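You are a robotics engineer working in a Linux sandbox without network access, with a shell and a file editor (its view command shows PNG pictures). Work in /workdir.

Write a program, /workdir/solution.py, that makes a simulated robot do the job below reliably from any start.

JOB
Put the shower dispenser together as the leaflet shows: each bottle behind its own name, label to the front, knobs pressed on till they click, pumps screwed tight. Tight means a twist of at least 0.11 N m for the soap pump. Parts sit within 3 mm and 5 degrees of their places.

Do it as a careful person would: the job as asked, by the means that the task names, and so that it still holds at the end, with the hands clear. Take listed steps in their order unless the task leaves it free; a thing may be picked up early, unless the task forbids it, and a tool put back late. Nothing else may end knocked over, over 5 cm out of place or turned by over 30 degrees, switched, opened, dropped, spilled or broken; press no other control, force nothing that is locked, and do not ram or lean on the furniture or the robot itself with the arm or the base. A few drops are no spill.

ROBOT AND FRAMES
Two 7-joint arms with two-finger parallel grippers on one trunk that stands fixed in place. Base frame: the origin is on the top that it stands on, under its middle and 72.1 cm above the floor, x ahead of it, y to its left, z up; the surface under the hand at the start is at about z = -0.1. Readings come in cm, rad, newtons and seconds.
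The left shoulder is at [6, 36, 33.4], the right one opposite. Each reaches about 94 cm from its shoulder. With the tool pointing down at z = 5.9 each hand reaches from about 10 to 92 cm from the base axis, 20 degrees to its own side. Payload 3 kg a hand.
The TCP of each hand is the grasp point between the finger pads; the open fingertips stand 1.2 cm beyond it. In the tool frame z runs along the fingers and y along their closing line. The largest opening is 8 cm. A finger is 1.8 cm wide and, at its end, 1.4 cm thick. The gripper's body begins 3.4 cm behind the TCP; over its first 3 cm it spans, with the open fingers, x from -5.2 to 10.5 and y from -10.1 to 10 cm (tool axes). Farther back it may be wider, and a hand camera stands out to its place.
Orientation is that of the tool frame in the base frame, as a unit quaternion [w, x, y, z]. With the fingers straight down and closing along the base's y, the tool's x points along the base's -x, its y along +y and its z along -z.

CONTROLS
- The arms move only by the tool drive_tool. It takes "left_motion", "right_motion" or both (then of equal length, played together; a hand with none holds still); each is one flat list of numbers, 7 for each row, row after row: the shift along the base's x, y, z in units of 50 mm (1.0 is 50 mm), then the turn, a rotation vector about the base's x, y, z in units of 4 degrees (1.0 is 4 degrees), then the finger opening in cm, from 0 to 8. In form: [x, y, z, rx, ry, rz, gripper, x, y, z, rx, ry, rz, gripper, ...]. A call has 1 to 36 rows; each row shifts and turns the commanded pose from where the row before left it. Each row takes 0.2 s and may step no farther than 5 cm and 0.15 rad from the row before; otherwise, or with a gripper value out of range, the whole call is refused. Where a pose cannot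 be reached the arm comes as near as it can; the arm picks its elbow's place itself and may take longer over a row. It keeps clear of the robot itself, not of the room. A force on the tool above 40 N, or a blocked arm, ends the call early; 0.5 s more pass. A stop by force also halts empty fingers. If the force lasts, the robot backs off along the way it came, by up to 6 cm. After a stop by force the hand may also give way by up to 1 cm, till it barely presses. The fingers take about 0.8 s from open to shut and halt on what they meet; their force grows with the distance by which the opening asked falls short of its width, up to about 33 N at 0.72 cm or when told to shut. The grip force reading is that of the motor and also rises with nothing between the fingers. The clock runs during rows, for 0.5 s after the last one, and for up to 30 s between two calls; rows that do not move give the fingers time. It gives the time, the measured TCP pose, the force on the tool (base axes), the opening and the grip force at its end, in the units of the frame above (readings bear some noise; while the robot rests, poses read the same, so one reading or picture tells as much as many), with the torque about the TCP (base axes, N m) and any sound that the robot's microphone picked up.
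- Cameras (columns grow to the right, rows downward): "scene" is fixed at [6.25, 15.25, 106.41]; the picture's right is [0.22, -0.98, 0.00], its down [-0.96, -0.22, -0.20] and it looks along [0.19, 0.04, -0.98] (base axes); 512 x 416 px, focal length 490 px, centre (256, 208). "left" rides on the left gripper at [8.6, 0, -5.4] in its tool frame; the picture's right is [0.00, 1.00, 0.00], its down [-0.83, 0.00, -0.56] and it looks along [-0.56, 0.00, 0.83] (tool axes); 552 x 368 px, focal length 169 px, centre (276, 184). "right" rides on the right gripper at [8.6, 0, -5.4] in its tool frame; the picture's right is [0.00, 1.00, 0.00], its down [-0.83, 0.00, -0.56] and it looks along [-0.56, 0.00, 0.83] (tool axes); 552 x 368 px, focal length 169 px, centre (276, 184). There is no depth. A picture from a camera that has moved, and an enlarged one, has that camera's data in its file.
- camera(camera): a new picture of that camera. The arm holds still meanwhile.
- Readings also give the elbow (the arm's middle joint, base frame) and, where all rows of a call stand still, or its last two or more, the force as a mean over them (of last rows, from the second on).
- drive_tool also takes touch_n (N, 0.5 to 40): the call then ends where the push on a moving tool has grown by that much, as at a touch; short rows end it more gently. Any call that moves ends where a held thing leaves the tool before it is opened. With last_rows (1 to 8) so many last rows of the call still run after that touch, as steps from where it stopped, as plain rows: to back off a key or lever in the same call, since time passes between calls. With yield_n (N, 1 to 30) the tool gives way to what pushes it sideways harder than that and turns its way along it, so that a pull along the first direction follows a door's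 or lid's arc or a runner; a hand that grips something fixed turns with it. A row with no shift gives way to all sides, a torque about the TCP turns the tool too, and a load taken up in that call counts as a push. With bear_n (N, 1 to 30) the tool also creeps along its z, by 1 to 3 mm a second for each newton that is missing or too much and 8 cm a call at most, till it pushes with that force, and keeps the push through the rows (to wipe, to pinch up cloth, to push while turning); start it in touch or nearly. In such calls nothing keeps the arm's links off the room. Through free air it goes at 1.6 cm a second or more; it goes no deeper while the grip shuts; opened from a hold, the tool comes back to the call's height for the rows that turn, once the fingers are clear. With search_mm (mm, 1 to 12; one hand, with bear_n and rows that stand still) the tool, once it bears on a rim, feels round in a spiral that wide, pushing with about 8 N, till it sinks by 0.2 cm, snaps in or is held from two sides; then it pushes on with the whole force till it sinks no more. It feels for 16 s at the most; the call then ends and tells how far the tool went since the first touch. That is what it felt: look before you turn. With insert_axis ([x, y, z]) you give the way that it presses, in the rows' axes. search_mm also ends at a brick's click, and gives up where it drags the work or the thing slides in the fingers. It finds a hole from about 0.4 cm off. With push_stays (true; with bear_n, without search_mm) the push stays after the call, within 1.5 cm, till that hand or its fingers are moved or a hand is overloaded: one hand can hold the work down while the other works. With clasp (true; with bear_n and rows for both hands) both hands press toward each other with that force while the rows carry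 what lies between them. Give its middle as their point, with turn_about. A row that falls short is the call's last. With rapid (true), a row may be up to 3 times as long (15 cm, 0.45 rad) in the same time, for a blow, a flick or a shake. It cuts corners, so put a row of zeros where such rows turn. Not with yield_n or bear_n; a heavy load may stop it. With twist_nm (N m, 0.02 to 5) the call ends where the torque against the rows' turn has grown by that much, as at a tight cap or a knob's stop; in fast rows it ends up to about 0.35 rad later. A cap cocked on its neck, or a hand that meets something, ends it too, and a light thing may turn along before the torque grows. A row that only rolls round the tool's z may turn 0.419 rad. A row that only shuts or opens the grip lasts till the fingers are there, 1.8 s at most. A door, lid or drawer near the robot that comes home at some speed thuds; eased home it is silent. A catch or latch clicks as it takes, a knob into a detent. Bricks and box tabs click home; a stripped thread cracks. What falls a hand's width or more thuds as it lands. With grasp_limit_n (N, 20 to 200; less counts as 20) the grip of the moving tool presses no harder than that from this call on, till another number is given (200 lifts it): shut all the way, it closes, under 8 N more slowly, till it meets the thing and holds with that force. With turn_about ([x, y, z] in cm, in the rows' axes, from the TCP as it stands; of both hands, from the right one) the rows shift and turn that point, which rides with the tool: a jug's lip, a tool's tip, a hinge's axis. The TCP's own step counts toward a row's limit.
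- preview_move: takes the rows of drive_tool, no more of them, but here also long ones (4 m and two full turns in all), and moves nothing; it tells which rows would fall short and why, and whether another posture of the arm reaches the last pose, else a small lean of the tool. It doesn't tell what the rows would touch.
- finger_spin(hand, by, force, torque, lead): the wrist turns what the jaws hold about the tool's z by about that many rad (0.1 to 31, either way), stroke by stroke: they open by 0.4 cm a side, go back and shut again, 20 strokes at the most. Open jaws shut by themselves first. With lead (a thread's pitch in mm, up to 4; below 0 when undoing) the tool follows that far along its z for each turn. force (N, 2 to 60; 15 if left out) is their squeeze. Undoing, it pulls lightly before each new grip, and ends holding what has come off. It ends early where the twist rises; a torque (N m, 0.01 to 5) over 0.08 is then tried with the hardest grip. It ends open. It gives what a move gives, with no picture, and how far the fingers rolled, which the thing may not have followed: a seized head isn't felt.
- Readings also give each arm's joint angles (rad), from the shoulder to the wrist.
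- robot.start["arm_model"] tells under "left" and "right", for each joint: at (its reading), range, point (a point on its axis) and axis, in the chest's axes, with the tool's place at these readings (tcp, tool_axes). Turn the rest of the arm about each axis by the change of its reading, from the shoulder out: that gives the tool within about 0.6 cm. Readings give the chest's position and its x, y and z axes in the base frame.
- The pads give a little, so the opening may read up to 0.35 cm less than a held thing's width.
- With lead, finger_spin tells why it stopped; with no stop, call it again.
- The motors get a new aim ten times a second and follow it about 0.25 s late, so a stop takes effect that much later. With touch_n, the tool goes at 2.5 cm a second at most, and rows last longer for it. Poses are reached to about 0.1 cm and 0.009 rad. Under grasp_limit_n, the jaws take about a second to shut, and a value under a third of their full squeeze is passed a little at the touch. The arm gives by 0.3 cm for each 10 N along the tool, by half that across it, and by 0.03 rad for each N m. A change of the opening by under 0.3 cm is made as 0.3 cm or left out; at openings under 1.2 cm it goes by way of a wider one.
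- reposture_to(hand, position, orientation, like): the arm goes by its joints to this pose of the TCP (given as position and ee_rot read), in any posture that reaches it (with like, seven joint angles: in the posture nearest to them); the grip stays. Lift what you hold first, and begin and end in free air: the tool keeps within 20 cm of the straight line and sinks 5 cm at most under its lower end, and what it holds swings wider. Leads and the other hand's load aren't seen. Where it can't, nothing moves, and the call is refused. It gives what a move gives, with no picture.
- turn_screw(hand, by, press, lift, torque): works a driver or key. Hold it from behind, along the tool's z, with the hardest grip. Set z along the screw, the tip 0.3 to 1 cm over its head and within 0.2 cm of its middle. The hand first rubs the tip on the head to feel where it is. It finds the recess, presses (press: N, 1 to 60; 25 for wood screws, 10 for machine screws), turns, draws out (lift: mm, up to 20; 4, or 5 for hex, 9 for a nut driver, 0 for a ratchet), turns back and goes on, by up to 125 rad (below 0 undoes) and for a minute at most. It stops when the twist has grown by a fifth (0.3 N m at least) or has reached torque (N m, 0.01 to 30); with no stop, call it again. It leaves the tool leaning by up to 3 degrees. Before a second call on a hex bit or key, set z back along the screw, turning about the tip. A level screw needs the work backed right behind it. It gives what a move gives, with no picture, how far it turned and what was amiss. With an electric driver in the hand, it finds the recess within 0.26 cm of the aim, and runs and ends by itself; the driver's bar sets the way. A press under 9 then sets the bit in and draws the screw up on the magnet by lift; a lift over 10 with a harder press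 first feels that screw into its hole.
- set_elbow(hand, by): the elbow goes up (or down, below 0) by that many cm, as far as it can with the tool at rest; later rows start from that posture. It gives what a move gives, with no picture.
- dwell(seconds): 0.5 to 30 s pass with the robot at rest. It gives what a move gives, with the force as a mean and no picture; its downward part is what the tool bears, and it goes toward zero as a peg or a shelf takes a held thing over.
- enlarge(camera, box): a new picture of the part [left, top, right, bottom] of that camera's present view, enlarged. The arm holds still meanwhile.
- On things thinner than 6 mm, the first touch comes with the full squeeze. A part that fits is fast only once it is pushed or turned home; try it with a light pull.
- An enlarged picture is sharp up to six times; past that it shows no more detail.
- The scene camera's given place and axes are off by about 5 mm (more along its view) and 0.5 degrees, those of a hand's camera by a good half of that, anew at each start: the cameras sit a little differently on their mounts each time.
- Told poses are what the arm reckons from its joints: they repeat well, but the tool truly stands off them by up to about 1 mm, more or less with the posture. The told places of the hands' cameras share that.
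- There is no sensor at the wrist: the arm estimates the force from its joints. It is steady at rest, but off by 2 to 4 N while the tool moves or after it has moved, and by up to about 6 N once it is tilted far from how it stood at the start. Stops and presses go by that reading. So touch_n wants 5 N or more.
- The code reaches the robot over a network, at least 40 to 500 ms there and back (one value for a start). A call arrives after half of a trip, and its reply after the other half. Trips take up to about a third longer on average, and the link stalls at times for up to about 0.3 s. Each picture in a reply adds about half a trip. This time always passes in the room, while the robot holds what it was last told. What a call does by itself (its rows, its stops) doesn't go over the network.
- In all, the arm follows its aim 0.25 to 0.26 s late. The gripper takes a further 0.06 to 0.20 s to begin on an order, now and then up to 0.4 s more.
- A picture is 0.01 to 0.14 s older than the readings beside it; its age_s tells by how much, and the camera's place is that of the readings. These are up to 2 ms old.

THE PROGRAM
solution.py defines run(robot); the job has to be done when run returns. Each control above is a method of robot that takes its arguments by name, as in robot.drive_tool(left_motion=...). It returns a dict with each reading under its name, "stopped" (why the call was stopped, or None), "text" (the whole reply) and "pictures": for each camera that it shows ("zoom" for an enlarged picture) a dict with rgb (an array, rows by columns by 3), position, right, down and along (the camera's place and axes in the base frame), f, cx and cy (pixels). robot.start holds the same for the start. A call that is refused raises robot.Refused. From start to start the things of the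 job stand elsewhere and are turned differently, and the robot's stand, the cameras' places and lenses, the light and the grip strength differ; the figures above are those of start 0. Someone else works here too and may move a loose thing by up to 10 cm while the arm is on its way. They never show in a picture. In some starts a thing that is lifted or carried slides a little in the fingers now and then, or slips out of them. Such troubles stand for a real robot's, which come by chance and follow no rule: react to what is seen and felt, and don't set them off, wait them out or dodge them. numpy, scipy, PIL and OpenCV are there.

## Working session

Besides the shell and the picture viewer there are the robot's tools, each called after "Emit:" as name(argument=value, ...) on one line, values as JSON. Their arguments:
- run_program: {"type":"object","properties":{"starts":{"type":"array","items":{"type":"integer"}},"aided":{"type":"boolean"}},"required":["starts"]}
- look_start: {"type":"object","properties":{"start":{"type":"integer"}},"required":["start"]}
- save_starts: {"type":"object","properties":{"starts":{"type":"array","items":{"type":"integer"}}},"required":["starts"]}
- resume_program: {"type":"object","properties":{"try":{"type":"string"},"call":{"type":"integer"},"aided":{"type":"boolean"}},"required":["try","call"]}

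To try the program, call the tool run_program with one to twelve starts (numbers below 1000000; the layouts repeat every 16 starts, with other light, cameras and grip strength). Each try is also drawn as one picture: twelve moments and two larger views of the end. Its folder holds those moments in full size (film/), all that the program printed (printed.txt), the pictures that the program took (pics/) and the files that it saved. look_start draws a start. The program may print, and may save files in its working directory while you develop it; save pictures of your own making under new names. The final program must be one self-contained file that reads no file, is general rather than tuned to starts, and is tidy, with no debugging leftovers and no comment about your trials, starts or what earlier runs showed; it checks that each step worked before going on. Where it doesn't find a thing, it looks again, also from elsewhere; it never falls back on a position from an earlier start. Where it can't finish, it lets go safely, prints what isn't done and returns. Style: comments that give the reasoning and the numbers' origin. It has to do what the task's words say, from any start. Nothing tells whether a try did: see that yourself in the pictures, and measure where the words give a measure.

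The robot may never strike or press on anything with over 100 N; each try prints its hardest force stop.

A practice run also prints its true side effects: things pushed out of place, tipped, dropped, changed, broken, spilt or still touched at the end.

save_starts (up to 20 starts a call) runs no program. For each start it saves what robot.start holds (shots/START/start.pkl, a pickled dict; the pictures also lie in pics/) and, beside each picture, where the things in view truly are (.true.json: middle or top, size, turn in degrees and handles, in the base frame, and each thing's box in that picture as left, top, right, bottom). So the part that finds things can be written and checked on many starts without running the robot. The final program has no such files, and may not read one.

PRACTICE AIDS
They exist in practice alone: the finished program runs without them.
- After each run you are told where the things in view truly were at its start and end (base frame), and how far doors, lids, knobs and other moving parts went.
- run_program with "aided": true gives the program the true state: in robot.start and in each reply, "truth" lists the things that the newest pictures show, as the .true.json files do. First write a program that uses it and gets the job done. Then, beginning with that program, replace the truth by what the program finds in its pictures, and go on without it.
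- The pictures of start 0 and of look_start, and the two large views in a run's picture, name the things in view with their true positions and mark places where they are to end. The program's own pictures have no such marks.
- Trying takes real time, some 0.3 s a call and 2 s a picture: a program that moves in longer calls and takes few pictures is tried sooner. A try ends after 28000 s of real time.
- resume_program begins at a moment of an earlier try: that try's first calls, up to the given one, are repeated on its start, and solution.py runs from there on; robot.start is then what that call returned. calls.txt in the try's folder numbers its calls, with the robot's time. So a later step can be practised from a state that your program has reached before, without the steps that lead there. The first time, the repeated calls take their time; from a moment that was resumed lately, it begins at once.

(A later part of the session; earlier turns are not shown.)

```bash
cd /workdir; cat src/40_arm.py src/45_room.py src/50_find.py
```

```text
# ---------------------------------------------------------------------------
# Arm kinematics
# ---------------------------------------------------------------------------

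class Arm:
    """The joint chain given in the start's arm model. All methods take many postures at once."""

    def __init__(self, start, hand):
        model = start["arm_model"][hand]
        chest = frame(start["chest position"], np.array(start["chest axes"], float).T)
        self.at = np.array(model["at"])
        self.low, self.high = np.array(model["range"]).T
        self.points = apply(chest, model["point"])
        self.axes = unit(np.array(model["axis"]) @ chest[:3, :3].T)
        self.tool = chest @ frame(model["tcp"], Rotation.from_matrix(np.array(model["tool_axes"]).T).as_matrix())
        self.shoulder = self.points[0]
        self.roll_sign = np.sign(self.axes[6] @ self.tool[:3, 2])
        self.cross = np.array([np.cross(np.eye(3), axis) for axis in self.axes])
        self.ball_links = ARM_BALLS[:, 0].astype(int)
        upright = self.chain(np.zeros(7))[0]
        mirror = (1, -1 if hand == "left" else 1, 1)
        self.ball_centres = np.array([apply(inverse(upright[link]), self.shoulder + ball[1:4] * mirror)
                                      for link, ball in zip(self.ball_links, ARM_BALLS)])

    def chain(self, joints):
        """How each link has moved from the model's posture: (postures, 7, 4, 4)."""
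        angles = (np.atleast_2d(joints) - self.at)[..., None, None]
        turns = np.eye(3) + np.sin(angles) * self.cross + (1 - np.cos(angles)) * (self.cross @ self.cross)
        links = np.zeros(turns.shape[:2] + (4, 4))
        links[..., :3, :3], links[..., 3, 3] = turns, 1
        links[..., :3, 3] = self.points - (turns @ self.points[..., None])[..., 0]
        for k in range(1, 7):
            links[:, k] = links[:, k - 1] @ links[:, k]
        return links

    def tool_pose(self, joints):
        return self.chain(joints)[:, 6] @ self.tool

    def balls(self, joints):
        links = self.chain(joints)[:, self.ball_links]
        return (links[..., :3, :3] @ self.ball_centres[..., None])[..., 0] + links[..., :3, 3], ARM_BALLS[:, 4]

    def joint_lines(self, links):
        turns = links[..., :3, :3]
        return (turns @ self.points[..., None])[..., 0] + links[..., :3, 3], (turns @ self.axes[..., None])[..., 0]

    def solve(self, goals, seeds, rounds=40, spare=0.04):
        """Damped least squares from each seed: the postures, and which of them reach their goal."""
        joints = np.array(seeds, float)
        goals = np.broadcast_to(goals, (len(joints), 4, 4))
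        todo = np.arange(len(joints))
        for _ in range(rounds):
            links = self.chain(joints[todo])
            tool = links[:, 6] @ self.tool
            # A radian counts as much as 20 cm.
            error = np.hstack([(goals[todo, :3, 3] - tool[:, :3, 3]) / 20,
                               turn_vector(goals[todo, :3, :3] @ tool[:, :3, :3].transpose(0, 2, 1))])
            size = np.linalg.norm(error, axis=1)
            points, axes = self.joint_lines(links)
            slopes = np.concatenate([np.cross(axes, tool[:, None, :3, 3] - points) / 20, axes], 2)
            free = np.ones((len(todo), 7, 1))
            for _ in range(2):      # the second pass leaves out the joints that ran into a limit
                used = slopes * free
                damping = (0.0005 + 0.03 * np.minimum(size, 1))[:, None, None] * np.eye(6)
                step = (used @ np.linalg.solve(used.transpose(0, 2, 1) @ used + damping, error[..., None]))[..., 0]
                aim = joints[todo] + step / np.maximum(1, np.abs(step).max(1, keepdims=True) / 0.5)
                free[((aim < self.low + spare) & (joints[todo] < self.low + spare + 0.01))
                     | ((aim > self.high - spare) & (joints[todo] > self.high - spare - 0.01))] = 0
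            going = size > 5e-4
            todo = todo[going]
            joints[todo] = np.clip(aim[going], self.low + spare, self.high - spare)
            if not len(todo):
                break
        return joints, ~np.isin(np.arange(len(joints)), todo)

    def seeds(self, goal, extra, random):
        """First guesses: elbow up and swung by various amounts, and for hard places some random ones."""
        out = goal[:3, 3] - 20 * goal[:3, 2] - self.shoulder
        bearing = np.arctan2(out[1], out[0]) * self.axes[0, 2]
        lean, bend = (np.interp(np.hypot(*out[:2]), (25, 80), ends) for ends in ((-0.7, 0.9), (2.9, 1.1)))
        seeds = [(bearing + swing, lean, -swing, bend, 0, 1.1, 0) for swing in (0, 0.6, -0.6, 1.3, -1.3)]
        seeds += [(bearing + 0.3 * side, 0.3, 0, 2.8, 2 * side, 0.1, 0) for side in (1, -1) if extra]
        seeds = np.vstack([seeds, random.uniform((bearing - 2, -1.5, -2.5, bend, -2.7, -0.3, 0),
                                                 (bearing + 2, 1.5, 2.5, bend, 2.7, 2, 0), (extra, 7))])
        across = goal[:3, 0] @ self.tool_pose(seeds)[:, :3, :2]
        middle = (self.low[6] + self.high[6]) / 2
        seeds[:, 6] = middle + wrap(self.roll_sign * np.arctan2(across[:, 1], across[:, 0]) - middle)
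        return np.clip(seeds, self.low + 0.1, self.high - 0.1)

    def awkwardness(self, joints):
        """A cost that grows near the joints' limits, near full stretch and with a twisted arm."""
        spare = np.minimum(joints - self.low, self.high - joints)
        return (25 * np.sum(np.maximum(0.3 - spare, 0) ** 2, -1) + 8 * np.maximum(1.2 - joints[..., 3], 0) ** 2
                + 0.25 * joints[..., 2] ** 2 + 0.5 * joints[..., 4] ** 2)


# ---------------------------------------------------------------------------
# What is in the way
# ---------------------------------------------------------------------------

# Balls (link, x, y, z, radius) that cover the right arm, from its shoulder, all joints at zero.
# The left arm is its mirror image.
ARM_BALLS = np.array([
    (0, 0, -7.5, 0, 6), (0, 0, -2, 0, 6.5), (1, 0, 2, 0, 6.5), (1, 0, 7.5, 0, 6), (1, 0, 3, 7, 6.5),
    (1, 0, 0, 13, 6.2), (1, 0, 0, 18, 6), (2, 0, 0, 22, 6), (2, 3, 2, 27, 6), (2, 8.2, 6, 31.6, 5.6),
    (2, 8.2, 2, 31.6, 5.8), (3, 8.2, -2, 31.6, 5.8), (3, 8.2, -6, 31.6, 5.6), (3, 2, -1, 37, 6),
    (3, 0, 0, 42, 6), (4, 0, 0, 48, 6), (4, 0, 4.5, 52, 5), (4, 0, 8, 57, 3.6), (4, 0, 9, 62, 3.6),
    (4, 0, 8, 70, 5.4), (4, 0, 3, 70, 5.4), (5, 0, -1, 70, 5.4), (5, -8.8, 0, 65.5, 5.2),
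    (5, -8.8, 0, 71, 4.9), (6, -8.8, 0, 75.8, 4.6)])
# The same for the hand (x, y, z, radius in the tool frame): the body's underside, its bulk, the plug on
# its back, the camera with its strut, and the wrist's rim with its side grip and cable. The two hands
# have these last on opposite sides, so both sides are covered.
HAND_BALLS = np.array(
    [(x, y, -4.7, 1.3) for x in (-1, 1) for y in np.linspace(-8.9, 8.9, 11)]
    + [(0, y, z, 2.4) for y in np.linspace(-7.9, 7.9, 7) for z in (-6.5, -8.9)]
    + [(-4.1, y, z, 1.2) for y in (-0.8, 0.8) for z in (-5.3, -6.4, -7.5)]
    + [(9.3, y, -6.3, 1.7) for y in (-0.5, 0.5)] + [(6.6, 0, -7.7, 1.3), (4, 0, -9, 1.4)]
    + [(3 * np.cos(a), 3 * np.sin(a), -12.2, 1.6) for a in rad(np.arange(0, 360, 36))]
    + [(x, y, -12.7, 2.1) for x in (-1.7, 1.7) for y in (-6.8, 6.8)] + [(0, y, -11.5, 2) for y in (-8.5, 8.5)])
HAND_HULL = np.array([(0, y, -7, 4.5) for y in (-6.5, 0, 6.5)] + [(0, y, -12, 4.5) for y in (-5, 5)]
                     + [(0, y, -1.5, 3.5) for y in (-3, 3)] + [(8, 0, -6.5, 3.5)])
FINGER_BALLS = np.array([(x, y, z, 0.45) for x in (-0.62, 0.62) for y in (0.45, 0.95) for z in (0.75, 0)]
                        + [(x, y, z, 0.7) for x in (-0.45, 0.45) for y, z in ((1.3, -1), (1.9, -1.9), (2.1, -2.9))])
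# The robot's own fixed parts: the arms' feet and first links, and the scene camera's foot and boom.
FOOT = Shape([rounded(11.4, 9.5, 7, [(0, 0), (0, 5)]) - (4.1, 0, 0),
              rounded(10, 7.2, 7, [(0, 0), (0, 14)]) - (3.3, 0, 0), lathe([(6.2, 0), (6.2, 37)])], 9)
PLATE = Shape([box(-17, 9.5, -10.5, 10.5, -0.5, 0)], 30)
STAND = Shape([lathe([(6, 0), (6, 6)]), box(-12, 5, -3.5, 3.5, 0, 12.5)], 9)
CLAMP = Shape([lathe([(8, 0), (8, 14)])], 9)
BOOM = Shape([lathe([(2.6, 0), (2.6, 100)])], 50)
BOOM_POSE = shift(-0.8, 0, 8) @ spin(y=rad(-12))


class Blocks:
    """Shapes as round-cornered blocks, for measuring distances."""

    def __init__(self, placed):
        rows = []
        for shape, pose in placed:
            for solid in shape.solids:
                middle, half = (solid.max(0) + solid.min(0)) / 2, np.ptp(solid, axis=0) / 2
                radius = (half[:2].sum() - np.abs(solid - middle)[:, :2].sum(1).max()) / (2 - np.sqrt(2))
                rows.append((inverse(pose @ frame(middle)), half, min(radius, *half[:2]), apply(pose, solid)))
        self.rows = [(back, half, radius, spots.min(0), spots.max(0)) for back, half, radius, spots in rows]

    def gap(self, centres, radii, far=6.0):
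        """For each posture (first axis) the least gap between its balls and the blocks, up to far."""
        gaps = np.full(centres.shape[:2], far)
        reach = np.broadcast_to(radii, gaps.shape)
        x, y, z = np.ascontiguousarray(centres.transpose(2, 0, 1))
        wide = reach + far
        for back, half, radius, low, high in self.rows:
            near = (z - wide < high[2]) & (y - wide < high[1]) & (y + wide > low[1]) \
                & (x - wide < high[0]) & (x + wide > low[0])
            if near.any():
                out = np.abs(apply(back, centres[near])) - half + (radius, radius, 0)
                side = np.hypot(*np.maximum(out[:, :2], 0).T) + np.minimum(out[:, :2].max(1), 0) - radius
                distance = np.hypot(np.maximum(side, 0), np.maximum(out[:, 2], 0)) \
                    + np.minimum(np.maximum(side, out[:, 2]), 0)
                gaps[near] = np.minimum(gaps[near], distance - reach[near])
        return gaps.min(1)


def carried(poses, balls):
    """Centres and radii of balls that ride on each of the poses."""
    return balls[:, :3] @ poses[:, :3, :3].transpose(0, 2, 1) + poses[:, None, :3, 3], balls[:, 3]


def finger_balls(opening):
    one = FINGER_BALLS + (0, opening / 2, 0, 0)
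    return np.vstack([one, one * (1, -1, 1, 1)])


def ball_gap(one, other):
    distances = np.linalg.norm(one[0][:, :, None] - other[0][:, None], axis=3)
    return (distances - one[1][:, None] - other[1]).min((1, 2))


class Room:
    """The table, the walls at three of its edges, and the things on it."""

    def __init__(self, things):
        self.things = things
        self.level = 0.0            # the top's height
        self.cruise = 28.0          # travel stays above this: anything might stand lower down, unseen or moved
        self.table, self.width = None, None
        self.bar_rest = None        # where the bar first lay: its wooden rest stays there

    def wall_gap(self, centres, radii):
        local = apply(inverse(self.table), centres)
        return (np.minimum(-local[..., 0], self.width / 2 - np.abs(local[..., 1])) - radii).min(-1)

    def spots(self, step, inset):
        """A grid of points on the table's top."""
        deep, across = np.arange(inset - TABLE_DEEP, -inset, step), np.arange(inset, self.width - inset, step)
        return apply(self.table, list(itertools.product(deep, across - self.width / 2, [self.level])))

    def placed(self, but=()):
        names = [thing.name for thing in but]
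        return [(thing.shape, thing.pose) for thing in self.things
                if thing.pose is not None and thing.name not in names]

    def share_in_sight(self, eye, points, thing):
        """The share of these points, on or near a thing, that the other things leave in sight from there."""
        hidden = np.zeros(len(points), bool)
        for shape, pose in self.placed([thing, *thing.bearers]):
            hidden |= shape.hides(apply(inverse(pose), eye), apply(inverse(pose), points))
        return 1 - hidden.mean()

    def blocks(self, but=(), extra=()):
        # The leaflet leans back; an upright block round it would claim the air above it.
        return Blocks([(LEAFLET_BERTH, pose @ LEAFLET_LEAN) if shape is LEAFLET else (shape, pose)
                       for shape, pose in [*self.placed(but), *extra]])


# ---------------------------------------------------------------------------
# Finding things by colour and outline
# ---------------------------------------------------------------------------

# Hues as (log red/green, log green/blue). Taken against the wooden top they hardly change with
# the light or the camera.
WOOD_HUE = np.array([0.34, 0.44])
HUES = {"wood": (0, 0), "grey": (-0.27, -0.33), "teal": (-0.85, -0.33), "pink": (0.22, -0.45), "orange": (0.3, 0.12)}
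BOTTLE_NAMES = {"teal": "shampoo", "pink": "conditioner", "orange": "body wash"}     # plates and bottles match
TABLE_WIDE, TABLE_DEEP = 152, 83


class Colours:
    """How much each pixel of a picture looks like wood, a bottle, a pale part or a dark one (0 to 1)."""

    def __init__(self, rgb):
        logs = np.log(cv2.GaussianBlur(rgb.astype(np.float32), (0, 0), 0.8) + 4)
        light, hue = logs.mean(2), logs[..., :2] - logs[..., 1:]
        wood_hue, wood_light = WOOD_HUE, np.median(light)
        for within in (0.17, 0.08):
            wood = np.linalg.norm(hue[::3, ::3] - wood_hue, axis=2) < within
            if wood.mean() > 0.03:
                wood_hue, wood_light = np.median(hue[::3, ::3][wood], 0), np.median(light[::3, ::3][wood])
        away = np.array([np.sum((hue - np.float32(wood_hue + h)) ** 2, 2) for h in HUES.values()])
        odds = np.exp((away.min(0) - away) / 0.02)
        self.maps = dict(zip(HUES, odds / odds.sum(0)))
        light = light - wood_light
        self.maps["pale"] = self.maps["grey"] * np.clip((light + 0.4) / 0.3, 0, 1)
        # Near black the hue is mostly noise and reflection.
        self.maps["dark"] = np.maximum(self.maps["grey"] * np.clip((0.2 - light) / 0.3, 0, 1),
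                                       np.clip((-0.8 - light) / 0.3, 0, 1))
        self.maps["print"] = 1 - self.maps["wood"]

    def __getitem__(self, name):
        return self.maps[name]


class Thing:
    """Something on the table. pose is None as long as it isn't known where it is."""

    def __init__(self, name, shape, colour, rests, period=2 * np.pi):
        self.name, self.shape, self.colour = name, shape, colour
        self.rests = rests          # the ways it can lie on the table, the usual one first
        self.period = period        # the turn about its z after which its outline is the same
        self.pose = None
        self.askew = False          # whether it lies otherwise than in its usual way
        self.last_pose = None       # where to begin looking for it
        self.bearers = []           # things that it stands in or on, which don't hide it

    @property
    def middle(self):
        return apply(self.pose, self.shape.middle)

    def lose(self):
        if self.pose is not None:
            self.pose, self.last_pose = None, self.pose

    def aligned(self, pose, like):
        """Of the poses that look the same as this one, that nearest to another."""
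        turned = heading(inverse(like) @ pose)
        return pose @ spin(z=(wrap(turned, self.period) if self.period else 0) - turned)

    def has_stayed(self, before, after):
        return apart(before, after) < 1.2 and angle_between(self.aligned(after, before), before) < 0.3

    def corners(self):
        return apply(self.pose, self.shape.corners)


def outline(shape, to_pixels, size):
    """The shape's filled outline, as far as it has the part's colour."""
    mask = np.zeros(size, np.uint8)
    for index, solid in enumerate(shape.solids[:4] if shape is PUMP else shape.solids):
        corners = np.clip(to_pixels(solid) * 8, -1e5, 1e5).round().astype(np.int32)
        is_hole = shape is BAR and index > 0
        cv2.fillConvexPoly(mask, cv2.convexHull(corners), int(not is_hole), shift=3)
    return mask


def rim_around(mask, width):
    width = max(2, int(round(width)))
    grown = cv2.dilate(mask, cv2.getStructuringElement(cv2.MORPH_ELLIPSE, (2 * width + 1,) * 2))
    return grown - mask


def covered(view, placed):
    """The pixels that these (shape, pose) pairs take up, with a little to spare."""
    mask = np.zeros(view.rgb.shape[:2], np.uint8)
    for shape, pose in placed:
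        to_camera = inverse(view.pose) @ pose
        for solid in shape.solids:
            points = apply(to_camera, solid)
            front, behind = points[points[:, 2] >= 1], points[points[:, 2] < 1]
            if len(front):
                cuts = behind[:, None] + (front - behind[:, None]) \
                    * ((1 - behind[:, None, 2:]) / (front[:, 2:] - behind[:, None, 2:]))
                pixels = view.pixels(np.vstack([front, cuts.reshape(-1, 3)]))
                cv2.fillConvexPoly(mask, cv2.convexHull(np.clip(pixels, -3e4, 3e4).round().astype(np.int32)), 1)
    return cv2.dilate(mask, np.ones((5, 5), np.uint8)) > 0


def robot_pixels(view, fixed, balls):
    """The pixels that show the robot itself."""
    own = [(PALM, view.tool), *view.fingers()] if view.opening is not None else []
    mask = covered(view, fixed + own).astype(np.uint8)
    for centre, radius in zip(apply(inverse(view.pose), balls[0]), balls[1]):
        if centre[2] > radius + 2:
            # Off the picture's middle a ball's image is drawn out.
            size = (radius + 0.7) * view.f * np.linalg.norm(centre) / centre[2] ** 2
            cv2.circle(mask, tuple(int(v) for v in view.pixels(centre)), int(size), 1, -1)
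    return mask > 0


def likeness(view, thing, pose, hidden):
    """The thing's colour inside its outline less that around it, and the share of it that is in sight."""
    middle = apply(inverse(view.pose) @ pose, thing.shape.middle)
    corners = view.project(apply(pose, thing.shape.corners))
    if middle[2] < 2:
        return 0.0, 0.0
    width = 0.5 * view.f / middle[2]
    low = np.maximum(corners.min(0) - width - 3, -view.size)
    high = np.minimum(corners.max(0) + width + 3, 2 * view.size)
    if np.any(high - low < 3):
        return 0.0, 0.0
    step = max(1.0, width / 4)
    grid = np.dstack(np.meshgrid(np.arange(low[0], high[0], step), np.arange(low[1], high[1], step)))
    inside = outline(thing.shape, lambda solid: (view.project(apply(pose, solid)) - low) / step, grid.shape[:2])
    seen = view.contains(grid, 0) & (sample(hidden.astype(np.uint8), grid) == 0)
    colour = sample(view.colours[thing.colour], grid)
    within, around = colour[(inside > 0) & seen], colour[(rim_around(inside, width / step) > 0) & seen]
    if len(within) < 6:
        return 0.0, 0.0
    return float(within.mean() - around.sum() / (len(around) + 1)), len(within) / inside.sum()


def search_view(view, thing, rest, level, hidden, headings=None):
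    """(score, pose) wherever the thing's outline, lying this way on the table, matches its colour."""
    shape = thing.shape
    body = apply(rest, np.vstack(shape.solids[:4]) if shape is PUMP else shape.corners)
    z = level + (0 if shape in (CADDY, LEAFLET) else (body[:, 2].min() + body[:, 2].max()) / 2)
    size = np.linalg.norm(body[:, :2], axis=1).max()
    cell = float(np.clip(size / 22, 0.2, 1.0))
    if headings is None:
        period = thing.period if tilt(rest) < 0.1 else 2 * np.pi
        headings = np.linspace(0, period, int(np.ceil(period * (4 + size / 3))) or 1, endpoint=False)
    colour = np.where(hidden, np.float32(0.4), view.colours[thing.colour])
    marked = cv2.morphologyEx((colour > 0.6).astype(np.uint8), cv2.MORPH_OPEN, np.ones((3, 3), np.uint8))
    spots = view.on_level(np.argwhere(marked)[::2, ::-1], z)
    eye = view.pose[:3, 3]
    spots = spots[np.linalg.norm(spots - eye, axis=1) < 2.6 * (eye[2] - z)]
    # The outline changes with the direction of sight, so it is drawn anew for each tile of the table.
    tile = max(8, size)
    tiles, counts = np.unique(np.round(spots[:, :2] / tile), axis=0, return_counts=True)
    found = []
    for x, y in tiles[counts >= 3] * tile:
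        def flatten(points):
            return ((eye + (points - eye) * (z - eye[2]) / np.minimum(points[:, 2:] - eye[2], -3))[:, :2]
                    - (x, y)) / cell

        poses = [shift(x, y, level) @ spin(z=angle) @ rest for angle in headings]
        half = int(min(max(np.abs(flatten(apply(pose @ inverse(rest), body))).max() for pose in poses) + 5, 70))
        reach = int((tile / 2 + 2) / cell) + 2      # the tiles overlap, lest a match fall between them
        steps = np.arange(-half - reach, half + reach + 1) * cell
        pixels = view.project(np.stack(np.broadcast_arrays(x + steps, y + steps[:, None], z), 2))
        patch = np.where(view.contains(pixels, 0), sample(colour, pixels), np.float32(0.4))
        scores = []
        for pose in poses:
            inside = outline(shape, lambda solid: flatten(apply(pose, solid)) + half, (2 * half + 1,) * 2)
            around = rim_around(inside, 0.7 / cell)
            pattern = np.float32(inside / max(inside.sum(), 1) - around / max(around.sum(), 1))
            scores.append(cv2.matchTemplate(patch, pattern, cv2.TM_CCORR))
        best, which = np.max(scores, 0), np.argmax(scores, 0)
        for row, column in np.argwhere((best == ndimage.maximum_filter(best, 11)) & (best > 0.3)):
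            if 0 < row < 2 * reach and 0 < column < 2 * reach:
                found.append((best[row, column],
                              shift((column - reach) * cell, (row - reach) * cell) @ poses[which[row, column]]))
    return found


def search_space(views, hidden, thing, spot, level, blocks):
    """(score, pose) of poses near a spot, at any height and lean, in which all views show the thing's colour."""
    random, cell, shape = np.random.default_rng(0), 0.3, thing.shape
    side = np.arange(-shape.radius - 7, shape.radius + 7, cell)
    grid = np.stack(np.meshgrid(spot[0] + side, spot[1] + side, level + np.arange(0, 17, cell), indexing="ij"), -1)
    field = np.ones(grid.shape[:3], np.float32)
    for view, mask in zip(views, hidden):
        pixels = view.project(grid)
        colour = sample(np.where(mask, np.float32(0.4), view.colours[thing.colour]), pixels)
        field *= np.where(view.contains(pixels, 0), np.maximum(colour, 0.01), 0.4) ** (1 / len(views))
    likely = field > 0.2
    field[likely] *= blocks.gap(grid[likely][:, None], 0.0, 1.0) > -0.2
    solids = [solid for solid in shape.solids[:4] if np.ptp(solid[:, 2]) > 0.1]
    inner = np.vstack([random.dirichlet(np.full(len(solid), 1 / len(solid)), 64 // len(solids)) @ solid
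                       for solid in solids])
    centre = inner.mean(0)
    inner -= centre
    # Random poses that each cover a likely cell climb the field, the poorer ones dropping out as it sharpens.
    odds = field.ravel().astype(float) ** 10 + 1e-30
    turns = Rotation.random(20000, random_state=random).as_matrix()
    places = grid.reshape(-1, 3)[random.choice(len(odds), len(turns), p=odds / odds.sum())]
    places -= np.einsum("nij,nj->ni", turns, inner[random.integers(len(inner), size=len(turns))])
    rounds = (1, 1, 400), (30, 0.8, 250), (30, 0.6, 150), (40, 0.4, 100), (60, 0.3, 80), (60, 0.15, 80)
    for tries, step, keep in rounds:
        wild = random.normal(0, step, (len(places), tries, 6)) * np.linspace(0, 1, tries)[:, None]
        twists = Rotation.from_rotvec(wild[..., 3:].reshape(-1, 3) / inner.std() / 2).as_matrix()
        places, turns = places[:, None] + wild[..., :3], twists.reshape(-1, tries, 3, 3) @ turns[:, None]
        cells = (inner @ turns.swapaxes(2, 3) + places[:, :, None] - grid[0, 0, 0]) / cell
        scores = ndimage.map_coordinates(ndimage.gaussian_filter(field, 0.5 * step / cell), cells.T, order=1).mean(0).T
        kept = np.argsort(-scores.max(1))[:keep]
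        places, turns, scores = (table[kept, scores[kept].argmax(1)] for table in (places, turns, scores))
    return [(score, frame(place - axes @ centre, axes)) for score, place, axes in zip(scores, places, turns)]


def distinct(thing, found, count):
    """The best few of these (score, pose) pairs, without near repeats."""
    kept = []
    for score, pose in sorted(found, key=lambda entry: -entry[0]):
        if len(kept) < count and all(apart(pose, other) > 0.8 or angle_between(thing.aligned(pose, other), other) > 0.3
                                     for _, other in kept):
            kept.append((score, pose))
    return kept


def find_table(views):
    """The table's pose (origin in the middle of its far edge, x into the wall there) and its width."""
    span = np.arange(-150, 150.0)
    evidence = np.zeros((2, len(span), len(span)), np.float32)
    for view in views:
        pixels = view.project(np.stack(np.broadcast_arrays(span[:, None], span, 0), 2))
        seen = view.contains(pixels) & (sample(view.robot.astype(np.uint8), pixels) == 0)
        evidence = np.maximum(evidence, [seen * sample(view.colours["wood"], pixels), seen])
    wood = ndimage.binary_opening(evidence[0] > 0.6, iterations=2).astype(np.float32)
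    vote = np.float32(wood - 0.7 * evidence[1] * (1 - wood))
    trials = []
    for degrees in np.arange(-80, 80.1, 0.5):
        matrix = cv2.getRotationMatrix2D((150, 150), -degrees, 1)
        totals = [cv2.integral(cv2.warpAffine(layer, matrix, wood.shape)) for layer in (wood, vote)]
        # Sums over everything short of a far edge (rows) and between two side edges (columns).
        woods, votes = (total[:, TABLE_WIDE:] - total[:, :-TABLE_WIDE] for total in totals)
        # The floor is wooden too, so wood may go on at the near edge, but not into the walls.
        score = votes[TABLE_DEEP:] - votes[:-TABLE_DEEP] + 1.5 * (woods[TABLE_DEEP:] - wood.sum())
        trials.append((score.max(), degrees, *np.unravel_index(score.argmax(), score.shape)))
    _, degrees, near, right = max(trials)
    turned = cv2.warpAffine(vote, cv2.getRotationMatrix2D((150, 150), -degrees, 1), wood.shape)
    strips = turned[near:near + TABLE_DEEP, right:right + TABLE_WIDE].sum(0)
    # Each side edge is drawn in over the last strips that aren't clearly wood.
    right, left = right + np.sum(strips[:4] <= 0), right + TABLE_WIDE - np.sum(strips[-4:] <= 0)
    middle = np.array([near + TABLE_DEEP, (left + right) / 2]) + span[0] - 0.5
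    return spin(z=rad(degrees)) @ shift(*middle), left - right
```

```bash
cd /workdir; cat src/55_kit.py src/70_eyes.py
```

```text
# ---------------------------------------------------------------------------
# The kit: how each part is held and where it belongs
# ---------------------------------------------------------------------------

def pointing_down(yaw, pitch=0.0):
    """Tool axes with the fingers down. The hand camera looks along the heading yaw; pitch lowers its gaze."""
    return spin(z=yaw) @ spin(y=np.pi + pitch)


ALL_ROUND = rad(np.arange(0, 360, 30))
HALF_TURNS = (0, np.pi)
# A hand may lean about its closing line, which helps near an arm's foot and beside tall things.
LEANS = (0, 0.3, -0.3, 0.6, -0.6)
FINE_LEANS = (*LEANS, 0.15, -0.15, 0.45, -0.45, 0.8, -0.8)


def holds_at(places, yaws, leans=LEANS):
    """(cost, tool pose in the part's frame) for each (x, y, z, cost) place of the grasp point."""
    return [(cost + 3 * abs(lean), shift(x, y, z) @ pointing_down(yaw, lean))
            for x, y, z, cost in places for yaw in yaws for lean in leans]


def resting(shape, axes):
    """The pose of a shape that is turned like this, on the table's top and centred on the origin."""
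    corners = apply(axes, shape.corners[shape.corners[:, 2] >= 0])
    return shift(*-corners.mean(0)[:2], -corners[:, 2].min()) @ axes


def lying(shape, roll=0.0, lean=np.pi / 2):
    return resting(shape, spin(y=lean) @ spin(z=roll))


def hand_uppermost(rests, hold):
    return max(rests, key=lambda rest: np.min(HAND_BALLS[:, :3] @ (rest @ hold)[2, :3]))


# Where to take a part that has fallen over: (distance above its axis, height on the part, cost).
# The distance keeps the fingertips off the table, and the palm off a bottle's body.
FALLEN_GRASPS = {BOTTLE: [(1.4, 6.5, 0), (1.4, 4.0, 0.3), (0, 10.7, 1.0)],
                 KNOB: [(0.55, 1.7, 0), (0.55, 1.0, 0.5), (0, 0.4, 0)],
                 PUMP: [(0.2, 1.2, 0), (0.4, -3.0, 3.0), (0.7, -6.0, 4.0)]}
# (height, width): below that height a part has another width than where it is usually held.
LOWER_WIDTHS = {BOTTLE: [(9.0, 5.2)], PUMP: [(-1.0, 0.5), (2.6, 3.2)]}
# Less good holds for tight corners: a knob off the pads' middle, a bottle from the side, the dish by an end.
SPARE_HOLDS = {KNOB: [(cost, spin(z=yaw) @ hold) for yaw in rad(np.arange(0, 360, 6)) for cost, hold in
                      holds_at([(x, 0, 1.65, 1.0) for x in (0.5, -0.5)], [0], np.arange(-0.9, 0.91, 0.15))],
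               BOTTLE: holds_at([(0, 0, 10.7, 0)], ALL_ROUND + rad(15), (*LEANS, 0.9, -0.9, -1.2)),
               DISH: holds_at([(x, 0, 1.8, 1.5) for x in (9.25, -9.25)], rad([90, -90]), LEANS[:3])}


class Part(Thing):
    """A thing that goes into the dispenser."""

    STEEPEST = 0.35     # rad: tilted farther than this it counts as fallen

    def __init__(self, name, shape, colour, rests, period, width, holds, seats, entry):
        super().__init__(name, shape, colour, rests, period)
        self.width = width          # between the fingers, in its usual holds
        self.holds = self.roomy(holds, 0.1)
        self.fallen = False         # whether it lies so that its usual holds are no use
        self.layovers = 0           # how often in a row it has been left on the table otherwise than upright
        self.seats = seats          # poses in the caddy's frame, all equally right
        self.entry = entry          # how far above its seat it can first touch something
        self.seat = None            # its pose in the caddy's frame, once it is in there
        self.done = False           # seen in its seat and, for a knob or a pump, made fast
        self.doubts = 0             # how often it has looked wrong there
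        self.clicked = False        # of a knob
        self.turned = 0.0           # of a pump: how far down its thread it is (rad)
        self.clues = np.zeros(4)    # of a bottle, for each side from the front on: 1 has the label, -1 is bare

    def width_at(self, hold):
        return next((width for height, width in LOWER_WIDTHS.get(self.shape, []) if hold[2, 3] < height), self.width)

    def span_at(self, hold):
        """The room that it takes between fingers 2.2 cm wide, which is more if they cross it aslant."""
        skew = np.arcsin(min(abs(hold[2, 1]), 0.99))
        return round(min(self.width_at(hold) / np.cos(skew) + 2.2 * np.tan(skew), 2 * self.shape.radius), 1)

    def is_firm(self, hold):
        """Whether this hold is good for more than pulling the part out of a corner."""
        return abs(hold[2, 1]) < 0.2 and hold[2, 3] > -1

    def is_ready(self, hold):
        """Whether it can go straight to its seat like this. A pump has to be held by its head for that."""
        return self.facing and self.is_firm(hold) and not (self.fallen and self.shape is PUMP)

    def roomy(self, holds, least):
        """Those of the holds that leave this much room between the part and the hand's body or camera."""
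        gaps = Blocks([(self.shape, np.eye(4))]).gap(*carried(np.array([hold for _, hold in holds]), HAND_BALLS))
        return list(itertools.compress(holds, gaps > least))

    def present_holds(self, cornered):
        if not self.fallen:
            return self.roomy(self.holds + SPARE_HOLDS.get(self.shape, []) * cornered, 0.1)
        return [(cost, hold) for cost, hold in self.roomy(self.fallen_holds(cornered), 0.4)
                if tilt(self.pose @ hold) > 1.9 and self.span_at(hold) < 6.7]

    def fallen_holds(self, cornered):
        """It is best taken with the hand leaning toward its top, so that the hand can also stand it up."""
        sides = ALL_ROUND[::3] if self.shape is BOTTLE else ALL_ROUND if tilt(self.pose) > 2.7 else \
            np.arctan2(self.pose[2, 1], self.pose[2, 0]) + np.array([0, 0.3, -0.3] if cornered else [0])
        skews = np.arange(-3, 4) * 0.3 if cornered and tilt(self.pose) < 2.7 and self.shape is not KNOB else [0]
        holds = [(cost + 2.5 * abs(lean - 0.8) + 4 * abs(skew) ** 0.3,
                  spin(z=side) @ shift(x, 0, z) @ spin(x=skew) @ pointing_down(yaw, lean * np.cos(yaw)))
                 for side in sides for x, z, cost in FALLEN_GRASPS[self.shape] for skew in skews
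                 for yaw in HALF_TURNS for lean in np.arange(0.05, 3.0, 0.3 if skew else 0.15)]
        if cornered and self.shape is KNOB:     # it is small enough to be pinched any way round
            above = inverse(self.pose) @ frame(self.middle + 0.6 * UP)
            holds += [(5 + abs(lean), above @ pointing_down(yaw, lean))
                      for yaw in rad(np.arange(0, 360, 8)) for lean in np.arange(-1, 1.01, 0.125)]
        return holds

    def stopovers(self, hold):
        """(cost, pose on the table) of the ways to leave the fallen part if this hold cannot stand it up."""
        # Lying in the open it offers better holds. A knob let go leaning by less than 40 degrees rights itself.
        rolls = rad(np.arange(0, 360, 90 if self.shape is BOTTLE else 10))
        return [(cost, hand_uppermost([lying(self.shape, roll, lean) for roll in rolls], hold))
                for lean, cost in [(np.pi / 2, 8)] + [(0.45, 2), (2.1, 10)] * (self.shape is KNOB)]

    @property
    def facing(self):
        """Whether it is known which side is its front."""
        return self.shape is not BOTTLE or self.clues[0] > self.clues[1:].max() + 0.3


class Slab(Part):
    """The dish or the bar. Fallen, it is taken by one end, turned over in the air and laid down far end first."""

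    STEEPEST = 0.5

    def width_at(self, hold):
        by_rim = abs(hold[1, 3]) > 1.65 or abs(hold[0, 3]) > 9
        return self.width if by_rim else np.ptp(self.shape.corners[:, 1:] @ hold[1:3, 1])

    def span_at(self, hold):
        return round(self.width_at(hold), 1)

    def is_firm(self, hold):
        return np.abs(hold[1:3, 1]).max() > 0.95

    def is_ready(self, hold):
        return self.is_firm(hold) and not self.fallen

    def fallen_holds(self, cornered):
        holds = []
        for side in ALL_ROUND[::1 if cornered else 3]:
            middle = frame(self.shape.middle) @ spin(x=side)
            # On edge the pads have to cover the dish's rim; else they go as deep as the table lets them.
            above = 1.5 if abs(np.sin(side)) > 0.95 else 1.5 - np.ptp(self.shape.corners @ middle[:3, 2]) / 2
            holds += [(2.5 * abs(lean - 1.1) + (8.2 - x) / 2 + 4 * abs(np.sin(2 * side)),
                       middle @ spin(z=end) @ shift(x, 0, above) @ pointing_down(yaw, lean * np.cos(yaw)))
                      for end in HALF_TURNS for x in (8.2, 4, 0) for yaw in HALF_TURNS
                      for lean in np.arange(-0.6, 1.6, 0.15)]
        return holds

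    def stopovers(self, hold):
        # Let go with one end on the table, it falls flat. The steep slopes need the fingers at the upper end.
        slopes = [0.2, -0.2, 0.4, -0.4] + [-np.sign(hold[0, 3]) * s for s in (0.6, 0.8, 1.0) if abs(hold[0, 3]) > 3]
        sloping = [(5 * abs(slope), lying(self.shape, lean=slope)) for slope in slopes if self.is_firm(hold)]
        return sloping + [(14, hand_uppermost([resting(self.shape, spin(x=side)) for side in ALL_ROUND], hold))]


class Kit:
    def __init__(self):
        upright, on_edge = [np.eye(4)], spin(x=np.pi / 2)
        self.leaflet = Thing("leaflet", LEAFLET, "print", upright)
        self.caddy = Thing("caddy", CADDY, "dark", upright)
        self.rack = Thing("rack", RACK, "wood", upright)
        # No finger fits between the seated dish and the wall behind it, so it is pinched by its front rim,
        # with the fingertips just above the caddy's lip. Held far from its middle it tends to droop.
        self.dish = Slab("drip dish", DISH, "pale", [*upright, resting(DISH, on_edge)], np.pi, 0.3,
                         holds_at([(x, y, 1.8, x * x / 16) for x in (0, 3.5, -3.5, 7, -7) for y in (1.85, -1.85)],
                                  HALF_TURNS, FINE_LEANS),
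                         [shift(0, DISH_Y, FLOOR) @ spin(z=yaw) for yaw in HALF_TURNS], 3.3)
        # By the neck, so that the hand may face any way. The name plates will give the seats.
        self.bottles = [Part(f"{name} bottle", BOTTLE, colour, [*upright, lying(BOTTLE)], np.pi / 2, 2.4,
                             holds_at([(0, 0, 10.7, 0)], ALL_ROUND), [], 4.0) for colour, name in BOTTLE_NAMES.items()]
        # The fingertips stay above its underside, which comes to lie on the bottles.
        self.bar = Slab("locking bar", BAR, "pale", [shift(z=BAR_REST), *upright, resting(BAR, on_edge)], np.pi, 4.0,
                        holds_at([(x, 0, 1.33, abs(x) / 2) for x in (0, 1.5, -1.5, 5.3, -5.3)], HALF_TURNS, FINE_LEANS),
                        [shift(0, ROW_Y, SHOULDER) @ spin(z=yaw) for yaw in HALF_TURNS], 2.9)
        self.knobs = [Part(f"{nth} knob", KNOB, "pale", [*upright, lying(KNOB)], 0, 1.9,
                           holds_at([(0, 0, 1.5, 0)], rad(np.arange(0, 360, 10)), FINE_LEANS),
                           [shift(x, ROW_Y, SHOULDER + BAR_THICK) @ spin(z=yaw)
                            for x in (-POST_X, POST_X) for yaw in ALL_ROUND], 1.4) for nth in ("first", "second")]
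        # By the head, with the nozzle between the fingers: at the collar they would sweep into the knobs.
        # Tightening turns a bottle through its play of about 2 degrees, so the nozzle starts a little ahead.
        self.pumps = [Part(f"{nth} pump", PUMP, "dark",
                           [shift(z=RACK_HIGH), *(lying(PUMP, roll) for roll in HALF_TURNS)], 2 * np.pi, 2.3,
                           holds_at([(0, 0, 4.0, 0)], rad([90, -90]), (0,))
                           + holds_at([(0, 0, 4.0, 0.5)], rad([65, 90, 115, -65, -90, -115])),
                           [shift(x, ROW_Y, THREAD_TOP) @ spin(z=0.02) for x in (-PITCH, 0, PITCH)], TUBE + 1.2)
                      for nth in ("first", "second", "third")]
        self.parts = [self.dish, *self.bottles, self.bar, *self.knobs, *self.pumps]     # in the leaflet's order
        self.things = [self.leaflet, self.caddy, self.rack, *self.parts]

    def seated(self):
        return [part for part in self.parts if part.seat is not None]

    def free_seats(self, part):
        taken = [other.seat for other in self.seated() if other is not part and other.shape is part.shape]
        return [seat for seat in part.seats if all(apart(seat, other) > 2 for other in taken)]

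    def put(self, part, seat):
        part.seat, part.pose = seat, self.caddy.pose @ seat
        part.askew = part.fallen = False

    def seat_under(self, part):
        """The free seat that the part is in, within 3 mm and 5 degrees, or None. A loose knob stands higher."""
        for seat in self.free_seats(part) * bool(part.facing):
            off = inverse(self.caddy.pose @ seat) @ part.pose
            angle, rise = (tilt(off), 1.0) if part.shape is KNOB else (angle_between(off, np.eye(4)), 0.3)
            if np.hypot(*off[:2, 3]) < 0.3 and abs(off[2, 3]) < rise and angle < rad(5):
                return seat
        return None

    def dispenser(self):
        """The caddy with all that is in it, as one thing to look for."""
        caddy = self.caddy
        solids = [apply(part.seat, solid) for part in self.seated() for solid in part.shape.solids]
        whole = Thing("caddy", Shape(CADDY.solids + solids, 0.5), "print", caddy.rests) if solids else copy.copy(caddy)
        whole.pose = caddy.last_pose if caddy.pose is None else caddy.pose
        return whole

    def lose_caddy(self):
        for thing in (self.caddy, *self.seated()):
            thing.lose()

    def move_caddy(self, pose):
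        self.caddy.pose = pose
        for part in self.seated():
            part.pose = pose @ part.seat


# ---------------------------------------------------------------------------
# Looking
# ---------------------------------------------------------------------------

MOUNT_SPREAD = [0.4] * 3 + [0.006] * 3      # how far a hand camera sits off its given place (cm, rad)
POSTURE_SPREAD = [0.03] * 3 + [0.0007] * 3  # how far the told pose errs from one posture to the next


class Eyes:
    """Takes pictures, calibrates the hand cameras, and finds and measures things."""

    def __init__(self, body):
        self.body, self.room, self.robot = body, body.room, body.robot
        self.mount_error = {camera: np.zeros(6) for camera in (*HANDS, "scene")}

    def view(self, picture, camera):
        body = self.body
        view = View(picture, camera, self.mount_error[camera], body.opening(camera) if camera in HANDS else None)
        view.colours = Colours(view.rgb)
        # A hand camera sees its own hand from so near that balls are no use for that.
        balls = [body.arms[hand].balls(body.joints(hand)) if hand == camera else body.balls(hand) for hand in HANDS]
        view.robot = robot_pixels(view, body.fixed, (np.vstack([centres[0] for centres, _ in balls]),
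                                                     np.hstack([radii for _, radii in balls])))
        return view

    def wide(self, camera):
        self.body.settle()
        return self.view(self.robot.camera(camera=camera)["pictures"][camera], camera)

    def close(self, hand, points, spare=1.0):
        """An enlarged picture from the hand's camera that takes in these points, and spare cm round them."""
        self.body.settle()
        start = self.robot.start["pictures"][hand]
        size = np.array(start["rgb"].shape[1::-1])
        seen = apply(inverse(self.body.tool(hand) @ MOUNT @ nudge(self.mount_error[hand])), points)
        depth = np.maximum(seen[:, 2:], 2)
        low, high = (np.clip(end((seen[:, :2] + side * spare) / depth * start["f"], 0) + size / 2, 0, size)
                     for end, side in ((np.min, -1), (np.max, 1)))
        extent = np.ceil(size * np.clip(np.max((high - low) / size), 1 / 6, 1))     # sharp up to six times
        corner = np.clip(np.round((low + high - extent) / 2), 0, size - extent)
        reply = self.robot.enlarge(camera=hand, box=[int(v) for v in (*corner, *(corner + extent))])
        return self.view(reply["pictures"]["zoom"], hand)

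    def share_past_load(self, hand, tool, points):
        """The share of these points that the hand's camera would show from a tool pose, past fingers and load."""
        part, grip = self.body.load[hand]
        view = View(self.robot.start["pictures"][hand], hand, self.mount_error[hand], self.body.opening(hand))
        return view.shows(apply(view.tool @ inverse(tool), points), [(part.shape, view.tool @ grip)]).mean()

    def stand_over(self, hand, spot, heights, yaws, pitches=(0.0, 0.3), behind=(0.0, 0.35), suits=lambda eye: True):
        """Bring the hand's camera over a spot, or a share of its height behind it, to a place that suits.

        False if it can't."""
        poses = []
        for height, yaw, back in itertools.product(heights, yaws, behind):
            eye = apply(shift(*spot[:2], self.room.level + height) @ spin(z=yaw), (-back * height, 0, 0))
            if suits(eye):
                poses += [frame(eye) @ pointing_down(yaw, pitch) @ frame(-MOUNT[:3, 3]) for pitch in pitches]
        body = self.body
        poses, blocks = np.reshape(poses, (-1, 4, 4)), body.surroundings()
        poses = poses[body.travel_slack(poses, body.travel_balls(hand), blocks) > 0]
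        costs, joints = body.follow(hand, poses[:, None], blocks)
        for k in np.argsort(costs)[:3]:
            if np.isfinite(costs[k]):
                try:
                    body.travel(hand, joints[k, 0])
                    return True
                except NoWay:
                    continue
        return False

    # -- calibration ------------------------------------------------------------

    def find_fingers(self, hand, views):
        """A first calibration: shift the camera until the fingers' edges lie on those that all views share."""
        view = views[0]
        slopes = [np.dstack([cv2.Sobel(v.smooth(0.8), -1, *order) for order in ((1, 0), (0, 1))]) for v in views]
        shared = np.mean([np.tanh(2 * np.linalg.norm(slope, axis=2)) for slope in slopes], 0)
        dark = np.mean([v.colours["dark"] for v in views], 0)
        edges, pads = [], []
        for shape, pose in view.fingers():
            to_camera = inverse(view.told) @ pose
            edges.append(apply(to_camera, shape.points[shape.edges_from(inverse(to_camera)[:3, 3])[::3]]))
            pad = shape.solids[0]
            pads.append(apply(to_camera, pad.mean(0) + 0.7 * (pad - pad.mean(0))))
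        trials = np.array(list(itertools.product(np.arange(-1.2, 1.21, 0.1), repeat=3)))
        score = sum(sample(image, view.pixels(np.vstack(points) - trials[:, None])).mean(1)
                    for image, points in ((shared, edges), (0.5 * dark, pads)))
        self.mount_error[hand][:3] = trials[score.argmax()]

    def finger_views(self, hand):
        pad = apply(shift(y=self.body.opening(hand) / 2), FINGER.solids[0])
        return [self.close(hand, apply(self.body.tool(hand), pad * (1, side, 1)), 1.2) for side in (1, -1)]

    def calibrate(self, finger_views, thing, views):
        """Fit both cameras' mounts, and the table's height, to the fingers and to one thing seen from all round."""
        def camera(view, x, posture=0):
            first = 6 * HANDS.index(view.camera)
            return inverse(view.told @ nudge(x[first:first + 6] + posture))

        def locate(view, first):
            return lambda x: camera(view, x, x[first:first + 6]) @ thing.pose @ nudge(x[12:18])

        sightings = [Sighting(view, shape, lambda x, v=view, p=pose: camera(v, x) @ p, weight=0.3)
                     for view in finger_views for shape, pose in view.fingers()]
        sightings += [Sighting(view, thing.shape, locate(view, 18 + 6 * k), self.room.placed([thing]))
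                      for k, view in enumerate(views)]
        # The unknowns: six for each mount, six for the thing, and six for each picture of it.
        spread = 2 * MOUNT_SPREAD + [2, 2, 1, 0.001, 0.001, 0.2] + len(views) * POSTURE_SPREAD
        x = np.zeros(len(spread))
        x[:12] = np.hstack([self.mount_error[hand] for hand in HANDS])
        x = fit(sightings[:-len(views)], spread[:12] + [0] * (len(x) - 12), (0.25, 0.1), x)
        x = fit(sightings[-len(views):], [0] * 12 + spread[12:18] + [0] * (len(x) - 18), (1.6, 0.8, 0.4), x)
        x = fit(sightings, spread, (0.2, 0, 0), x)
        for k, hand in enumerate(HANDS):
            self.mount_error[hand][:] = x[6 * k:6 * k + 6]
        support = [sighting.support(x) for sighting in sightings[-len(views):]]
        thing.pose = thing.pose @ nudge(x[12:18])
        return min(support)

    # -- finding and measuring ----------------------------------------------------

    def judge(self, thing, pose, views, hidden):
        """Mean likeness over the views that show that place; one glimpse of it counts for little."""
        scores, shares = np.array([likeness(view, thing, pose, mask) for view, mask in zip(views, hidden)]).T
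        return float(scores @ shares ** 2 / (np.sum(shares ** 2) + 0.15))

    def hidden(self, view, thing):
        return view.robot | covered(view, self.room.placed([thing, *thing.bearers]))

    def misleading(self, view, thing):
        """The pixels that show walls or floor, or the dark fittings that hold the robot."""
        inset, high = (0, BOTTLE_HIGH) if thing.shape is BOTTLE else (1.5, 0)      # no wall has a bottle's colour
        half = self.room.width / 2 - inset
        top = Shape([box(2 - TABLE_DEEP, -inset, -half, half, -1, high)], 99)
        dark = [(CLAMP, np.eye(4))] + [(PLATE, pose) for shape, pose in self.body.fixed if shape is FOOT]
        return covered(view, dark * (thing.colour == "dark")) | ~covered(view, [(top, self.room.table)])

    def search(self, thing, views, rests=None):
        """The best (score, pose) for the thing in these pictures, leaving out what known things explain."""
        hidden = [self.hidden(view, thing) | self.misleading(view, thing) for view in views]
        headings = heading(self.room.table) + rad(np.arange(-130, -49, 4)) if thing.shape is LEAFLET else None
        found = []
        for rest in rests or thing.rests[:1]:
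            for view, mask in zip(views, hidden):
                for _, pose in distinct(thing, search_view(view, thing, rest, self.room.level, mask, headings), 4):
                    found.append((self.judge(thing, pose, views, hidden), pose))
        poses = [pose for _, pose in distinct(thing, found, 5)]
        if thing.name == "caddy":
            poses += [pose @ spin(z=np.pi) for pose in poses[:2]]      # only its edges tell front from back
        trials = [(1.0, pose, (1.5, 0.7, 0)) for pose in poses]
        # Most likely it is still where it was. That counts most for the dish, which looks the same a rib further on.
        trials += [(1.12 if thing.shape is DISH else 1.03, thing.pose, (0.6, 0.2, 0))] * (thing.pose is not None)
        best = (0.0, None)
        for favour, pose, reaches in trials:
            pose, support = self.measure(thing, pose, views, reaches=reaches)
            score = favour * self.judge(thing, pose, views, hidden) * (0.6 + 0.5 * support)
            best = max(best, (score, pose), key=lambda entry: entry[0])
        return best

    def search_freely(self, thing, views, guess):
        """(score, pose) of a thing near the guess that may lie any way, also on or against others."""
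        room = self.room
        alike = [(other.shape, other.pose) for other in room.things if other is not thing and other.pose is not None
                 and (other.colour in (thing.colour, "print") or (other.shape is BOTTLE and thing.colour == "pale"))]
        hidden = [view.robot | self.misleading(view, thing) | covered(view, alike)
                  | (covered(view, room.placed([thing])) & (view.colours[thing.colour] < 0.4)) for view in views]

        def best_of(poses):
            rated = []
            for pose in poses:
                pose, support = self.measure_freely(thing, pose, views)
                rated.append((support * np.sqrt(max(self.judge(thing, pose, views, hidden), 0)), pose))
                print('      trial', P(pose), round(support, 2), round(rated[-1][0], 2)) #DEV
            return sorted(rated, key=lambda entry: -entry[0])[:4]

        found = search_space(views, hidden, thing, apply(guess, thing.shape.middle), room.level, room.blocks([thing]))
        flat = [entry for rest in thing.rests for view, mask in zip(views, hidden)
                for entry in search_view(view, thing, rest, room.level, mask) if apart(entry[1], guess) < 15]
        found = best_of([guess] + [pose for _, pose in distinct(thing, found, 8) + distinct(thing, flat, 3)])
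        # Colour and outline hardly tell top from bottom. The bar is the same either way up.
        poses = [pose @ way_up for _, pose in found for way_up in (np.eye(4), thing.shape.turned_over)]
        return best_of(pose for pose in poses if thing.shape is not BAR or tilt(pose) <= np.pi / 2)[0]

    def measure_freely(self, thing, pose, views):
        spread = (1, 1, 1, 0.3, 0.3, 0.3 if thing.period else 0)
        reaches = np.array([1.2, 0.6, 0.3, 0.1, 0]) * min(1, thing.shape.radius / 4)
        return self.measure(thing, pose, views, spread, reaches, pose @ frame(thing.shape.middle), slack=0.03)

    def measure(self, thing, pose, views, spread=(2, 2, 0.02, 0, 0, 0.3), reaches=(0.8, 0.3, 0), axes=None, riders=(),
                slack=0.0):
        """Refine a pose on the pictures' edges: (pose, share of edges found).

        spread is in the frame axes. riders are things that sit on this one and move with it.
        slack is how far each picture's camera may be off to the side."""
        axes = frame(pose[:3, 3]) if axes is None else axes

        def moved(x):
            return axes @ nudge(x[:6]) @ inverse(axes)

        def locate(k, place):
            return lambda x: shift(*x[6 + 2 * k:8 + 2 * k]) @ inverse(views[k].pose) @ moved(x) @ place

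        sightings = [Sighting(view, member.shape, locate(k, place), self.room.placed([member]),
                              0.05 if view.camera == "scene" else 1.0)
                     for member, place in [(thing, pose), *((rider, rider.pose) for rider in riders)]
                     for k, view in enumerate(views)]
        x = fit(sightings, [*spread, *[slack] * 2 * len(views)], reaches)
        support = [sighting.support(x) for sighting in sightings]
        counts = [len(sighting.points) * sighting.weight + 1e-6 for sighting in sightings]
        return moved(x) @ pose, float(np.average(support, weights=counts))
```

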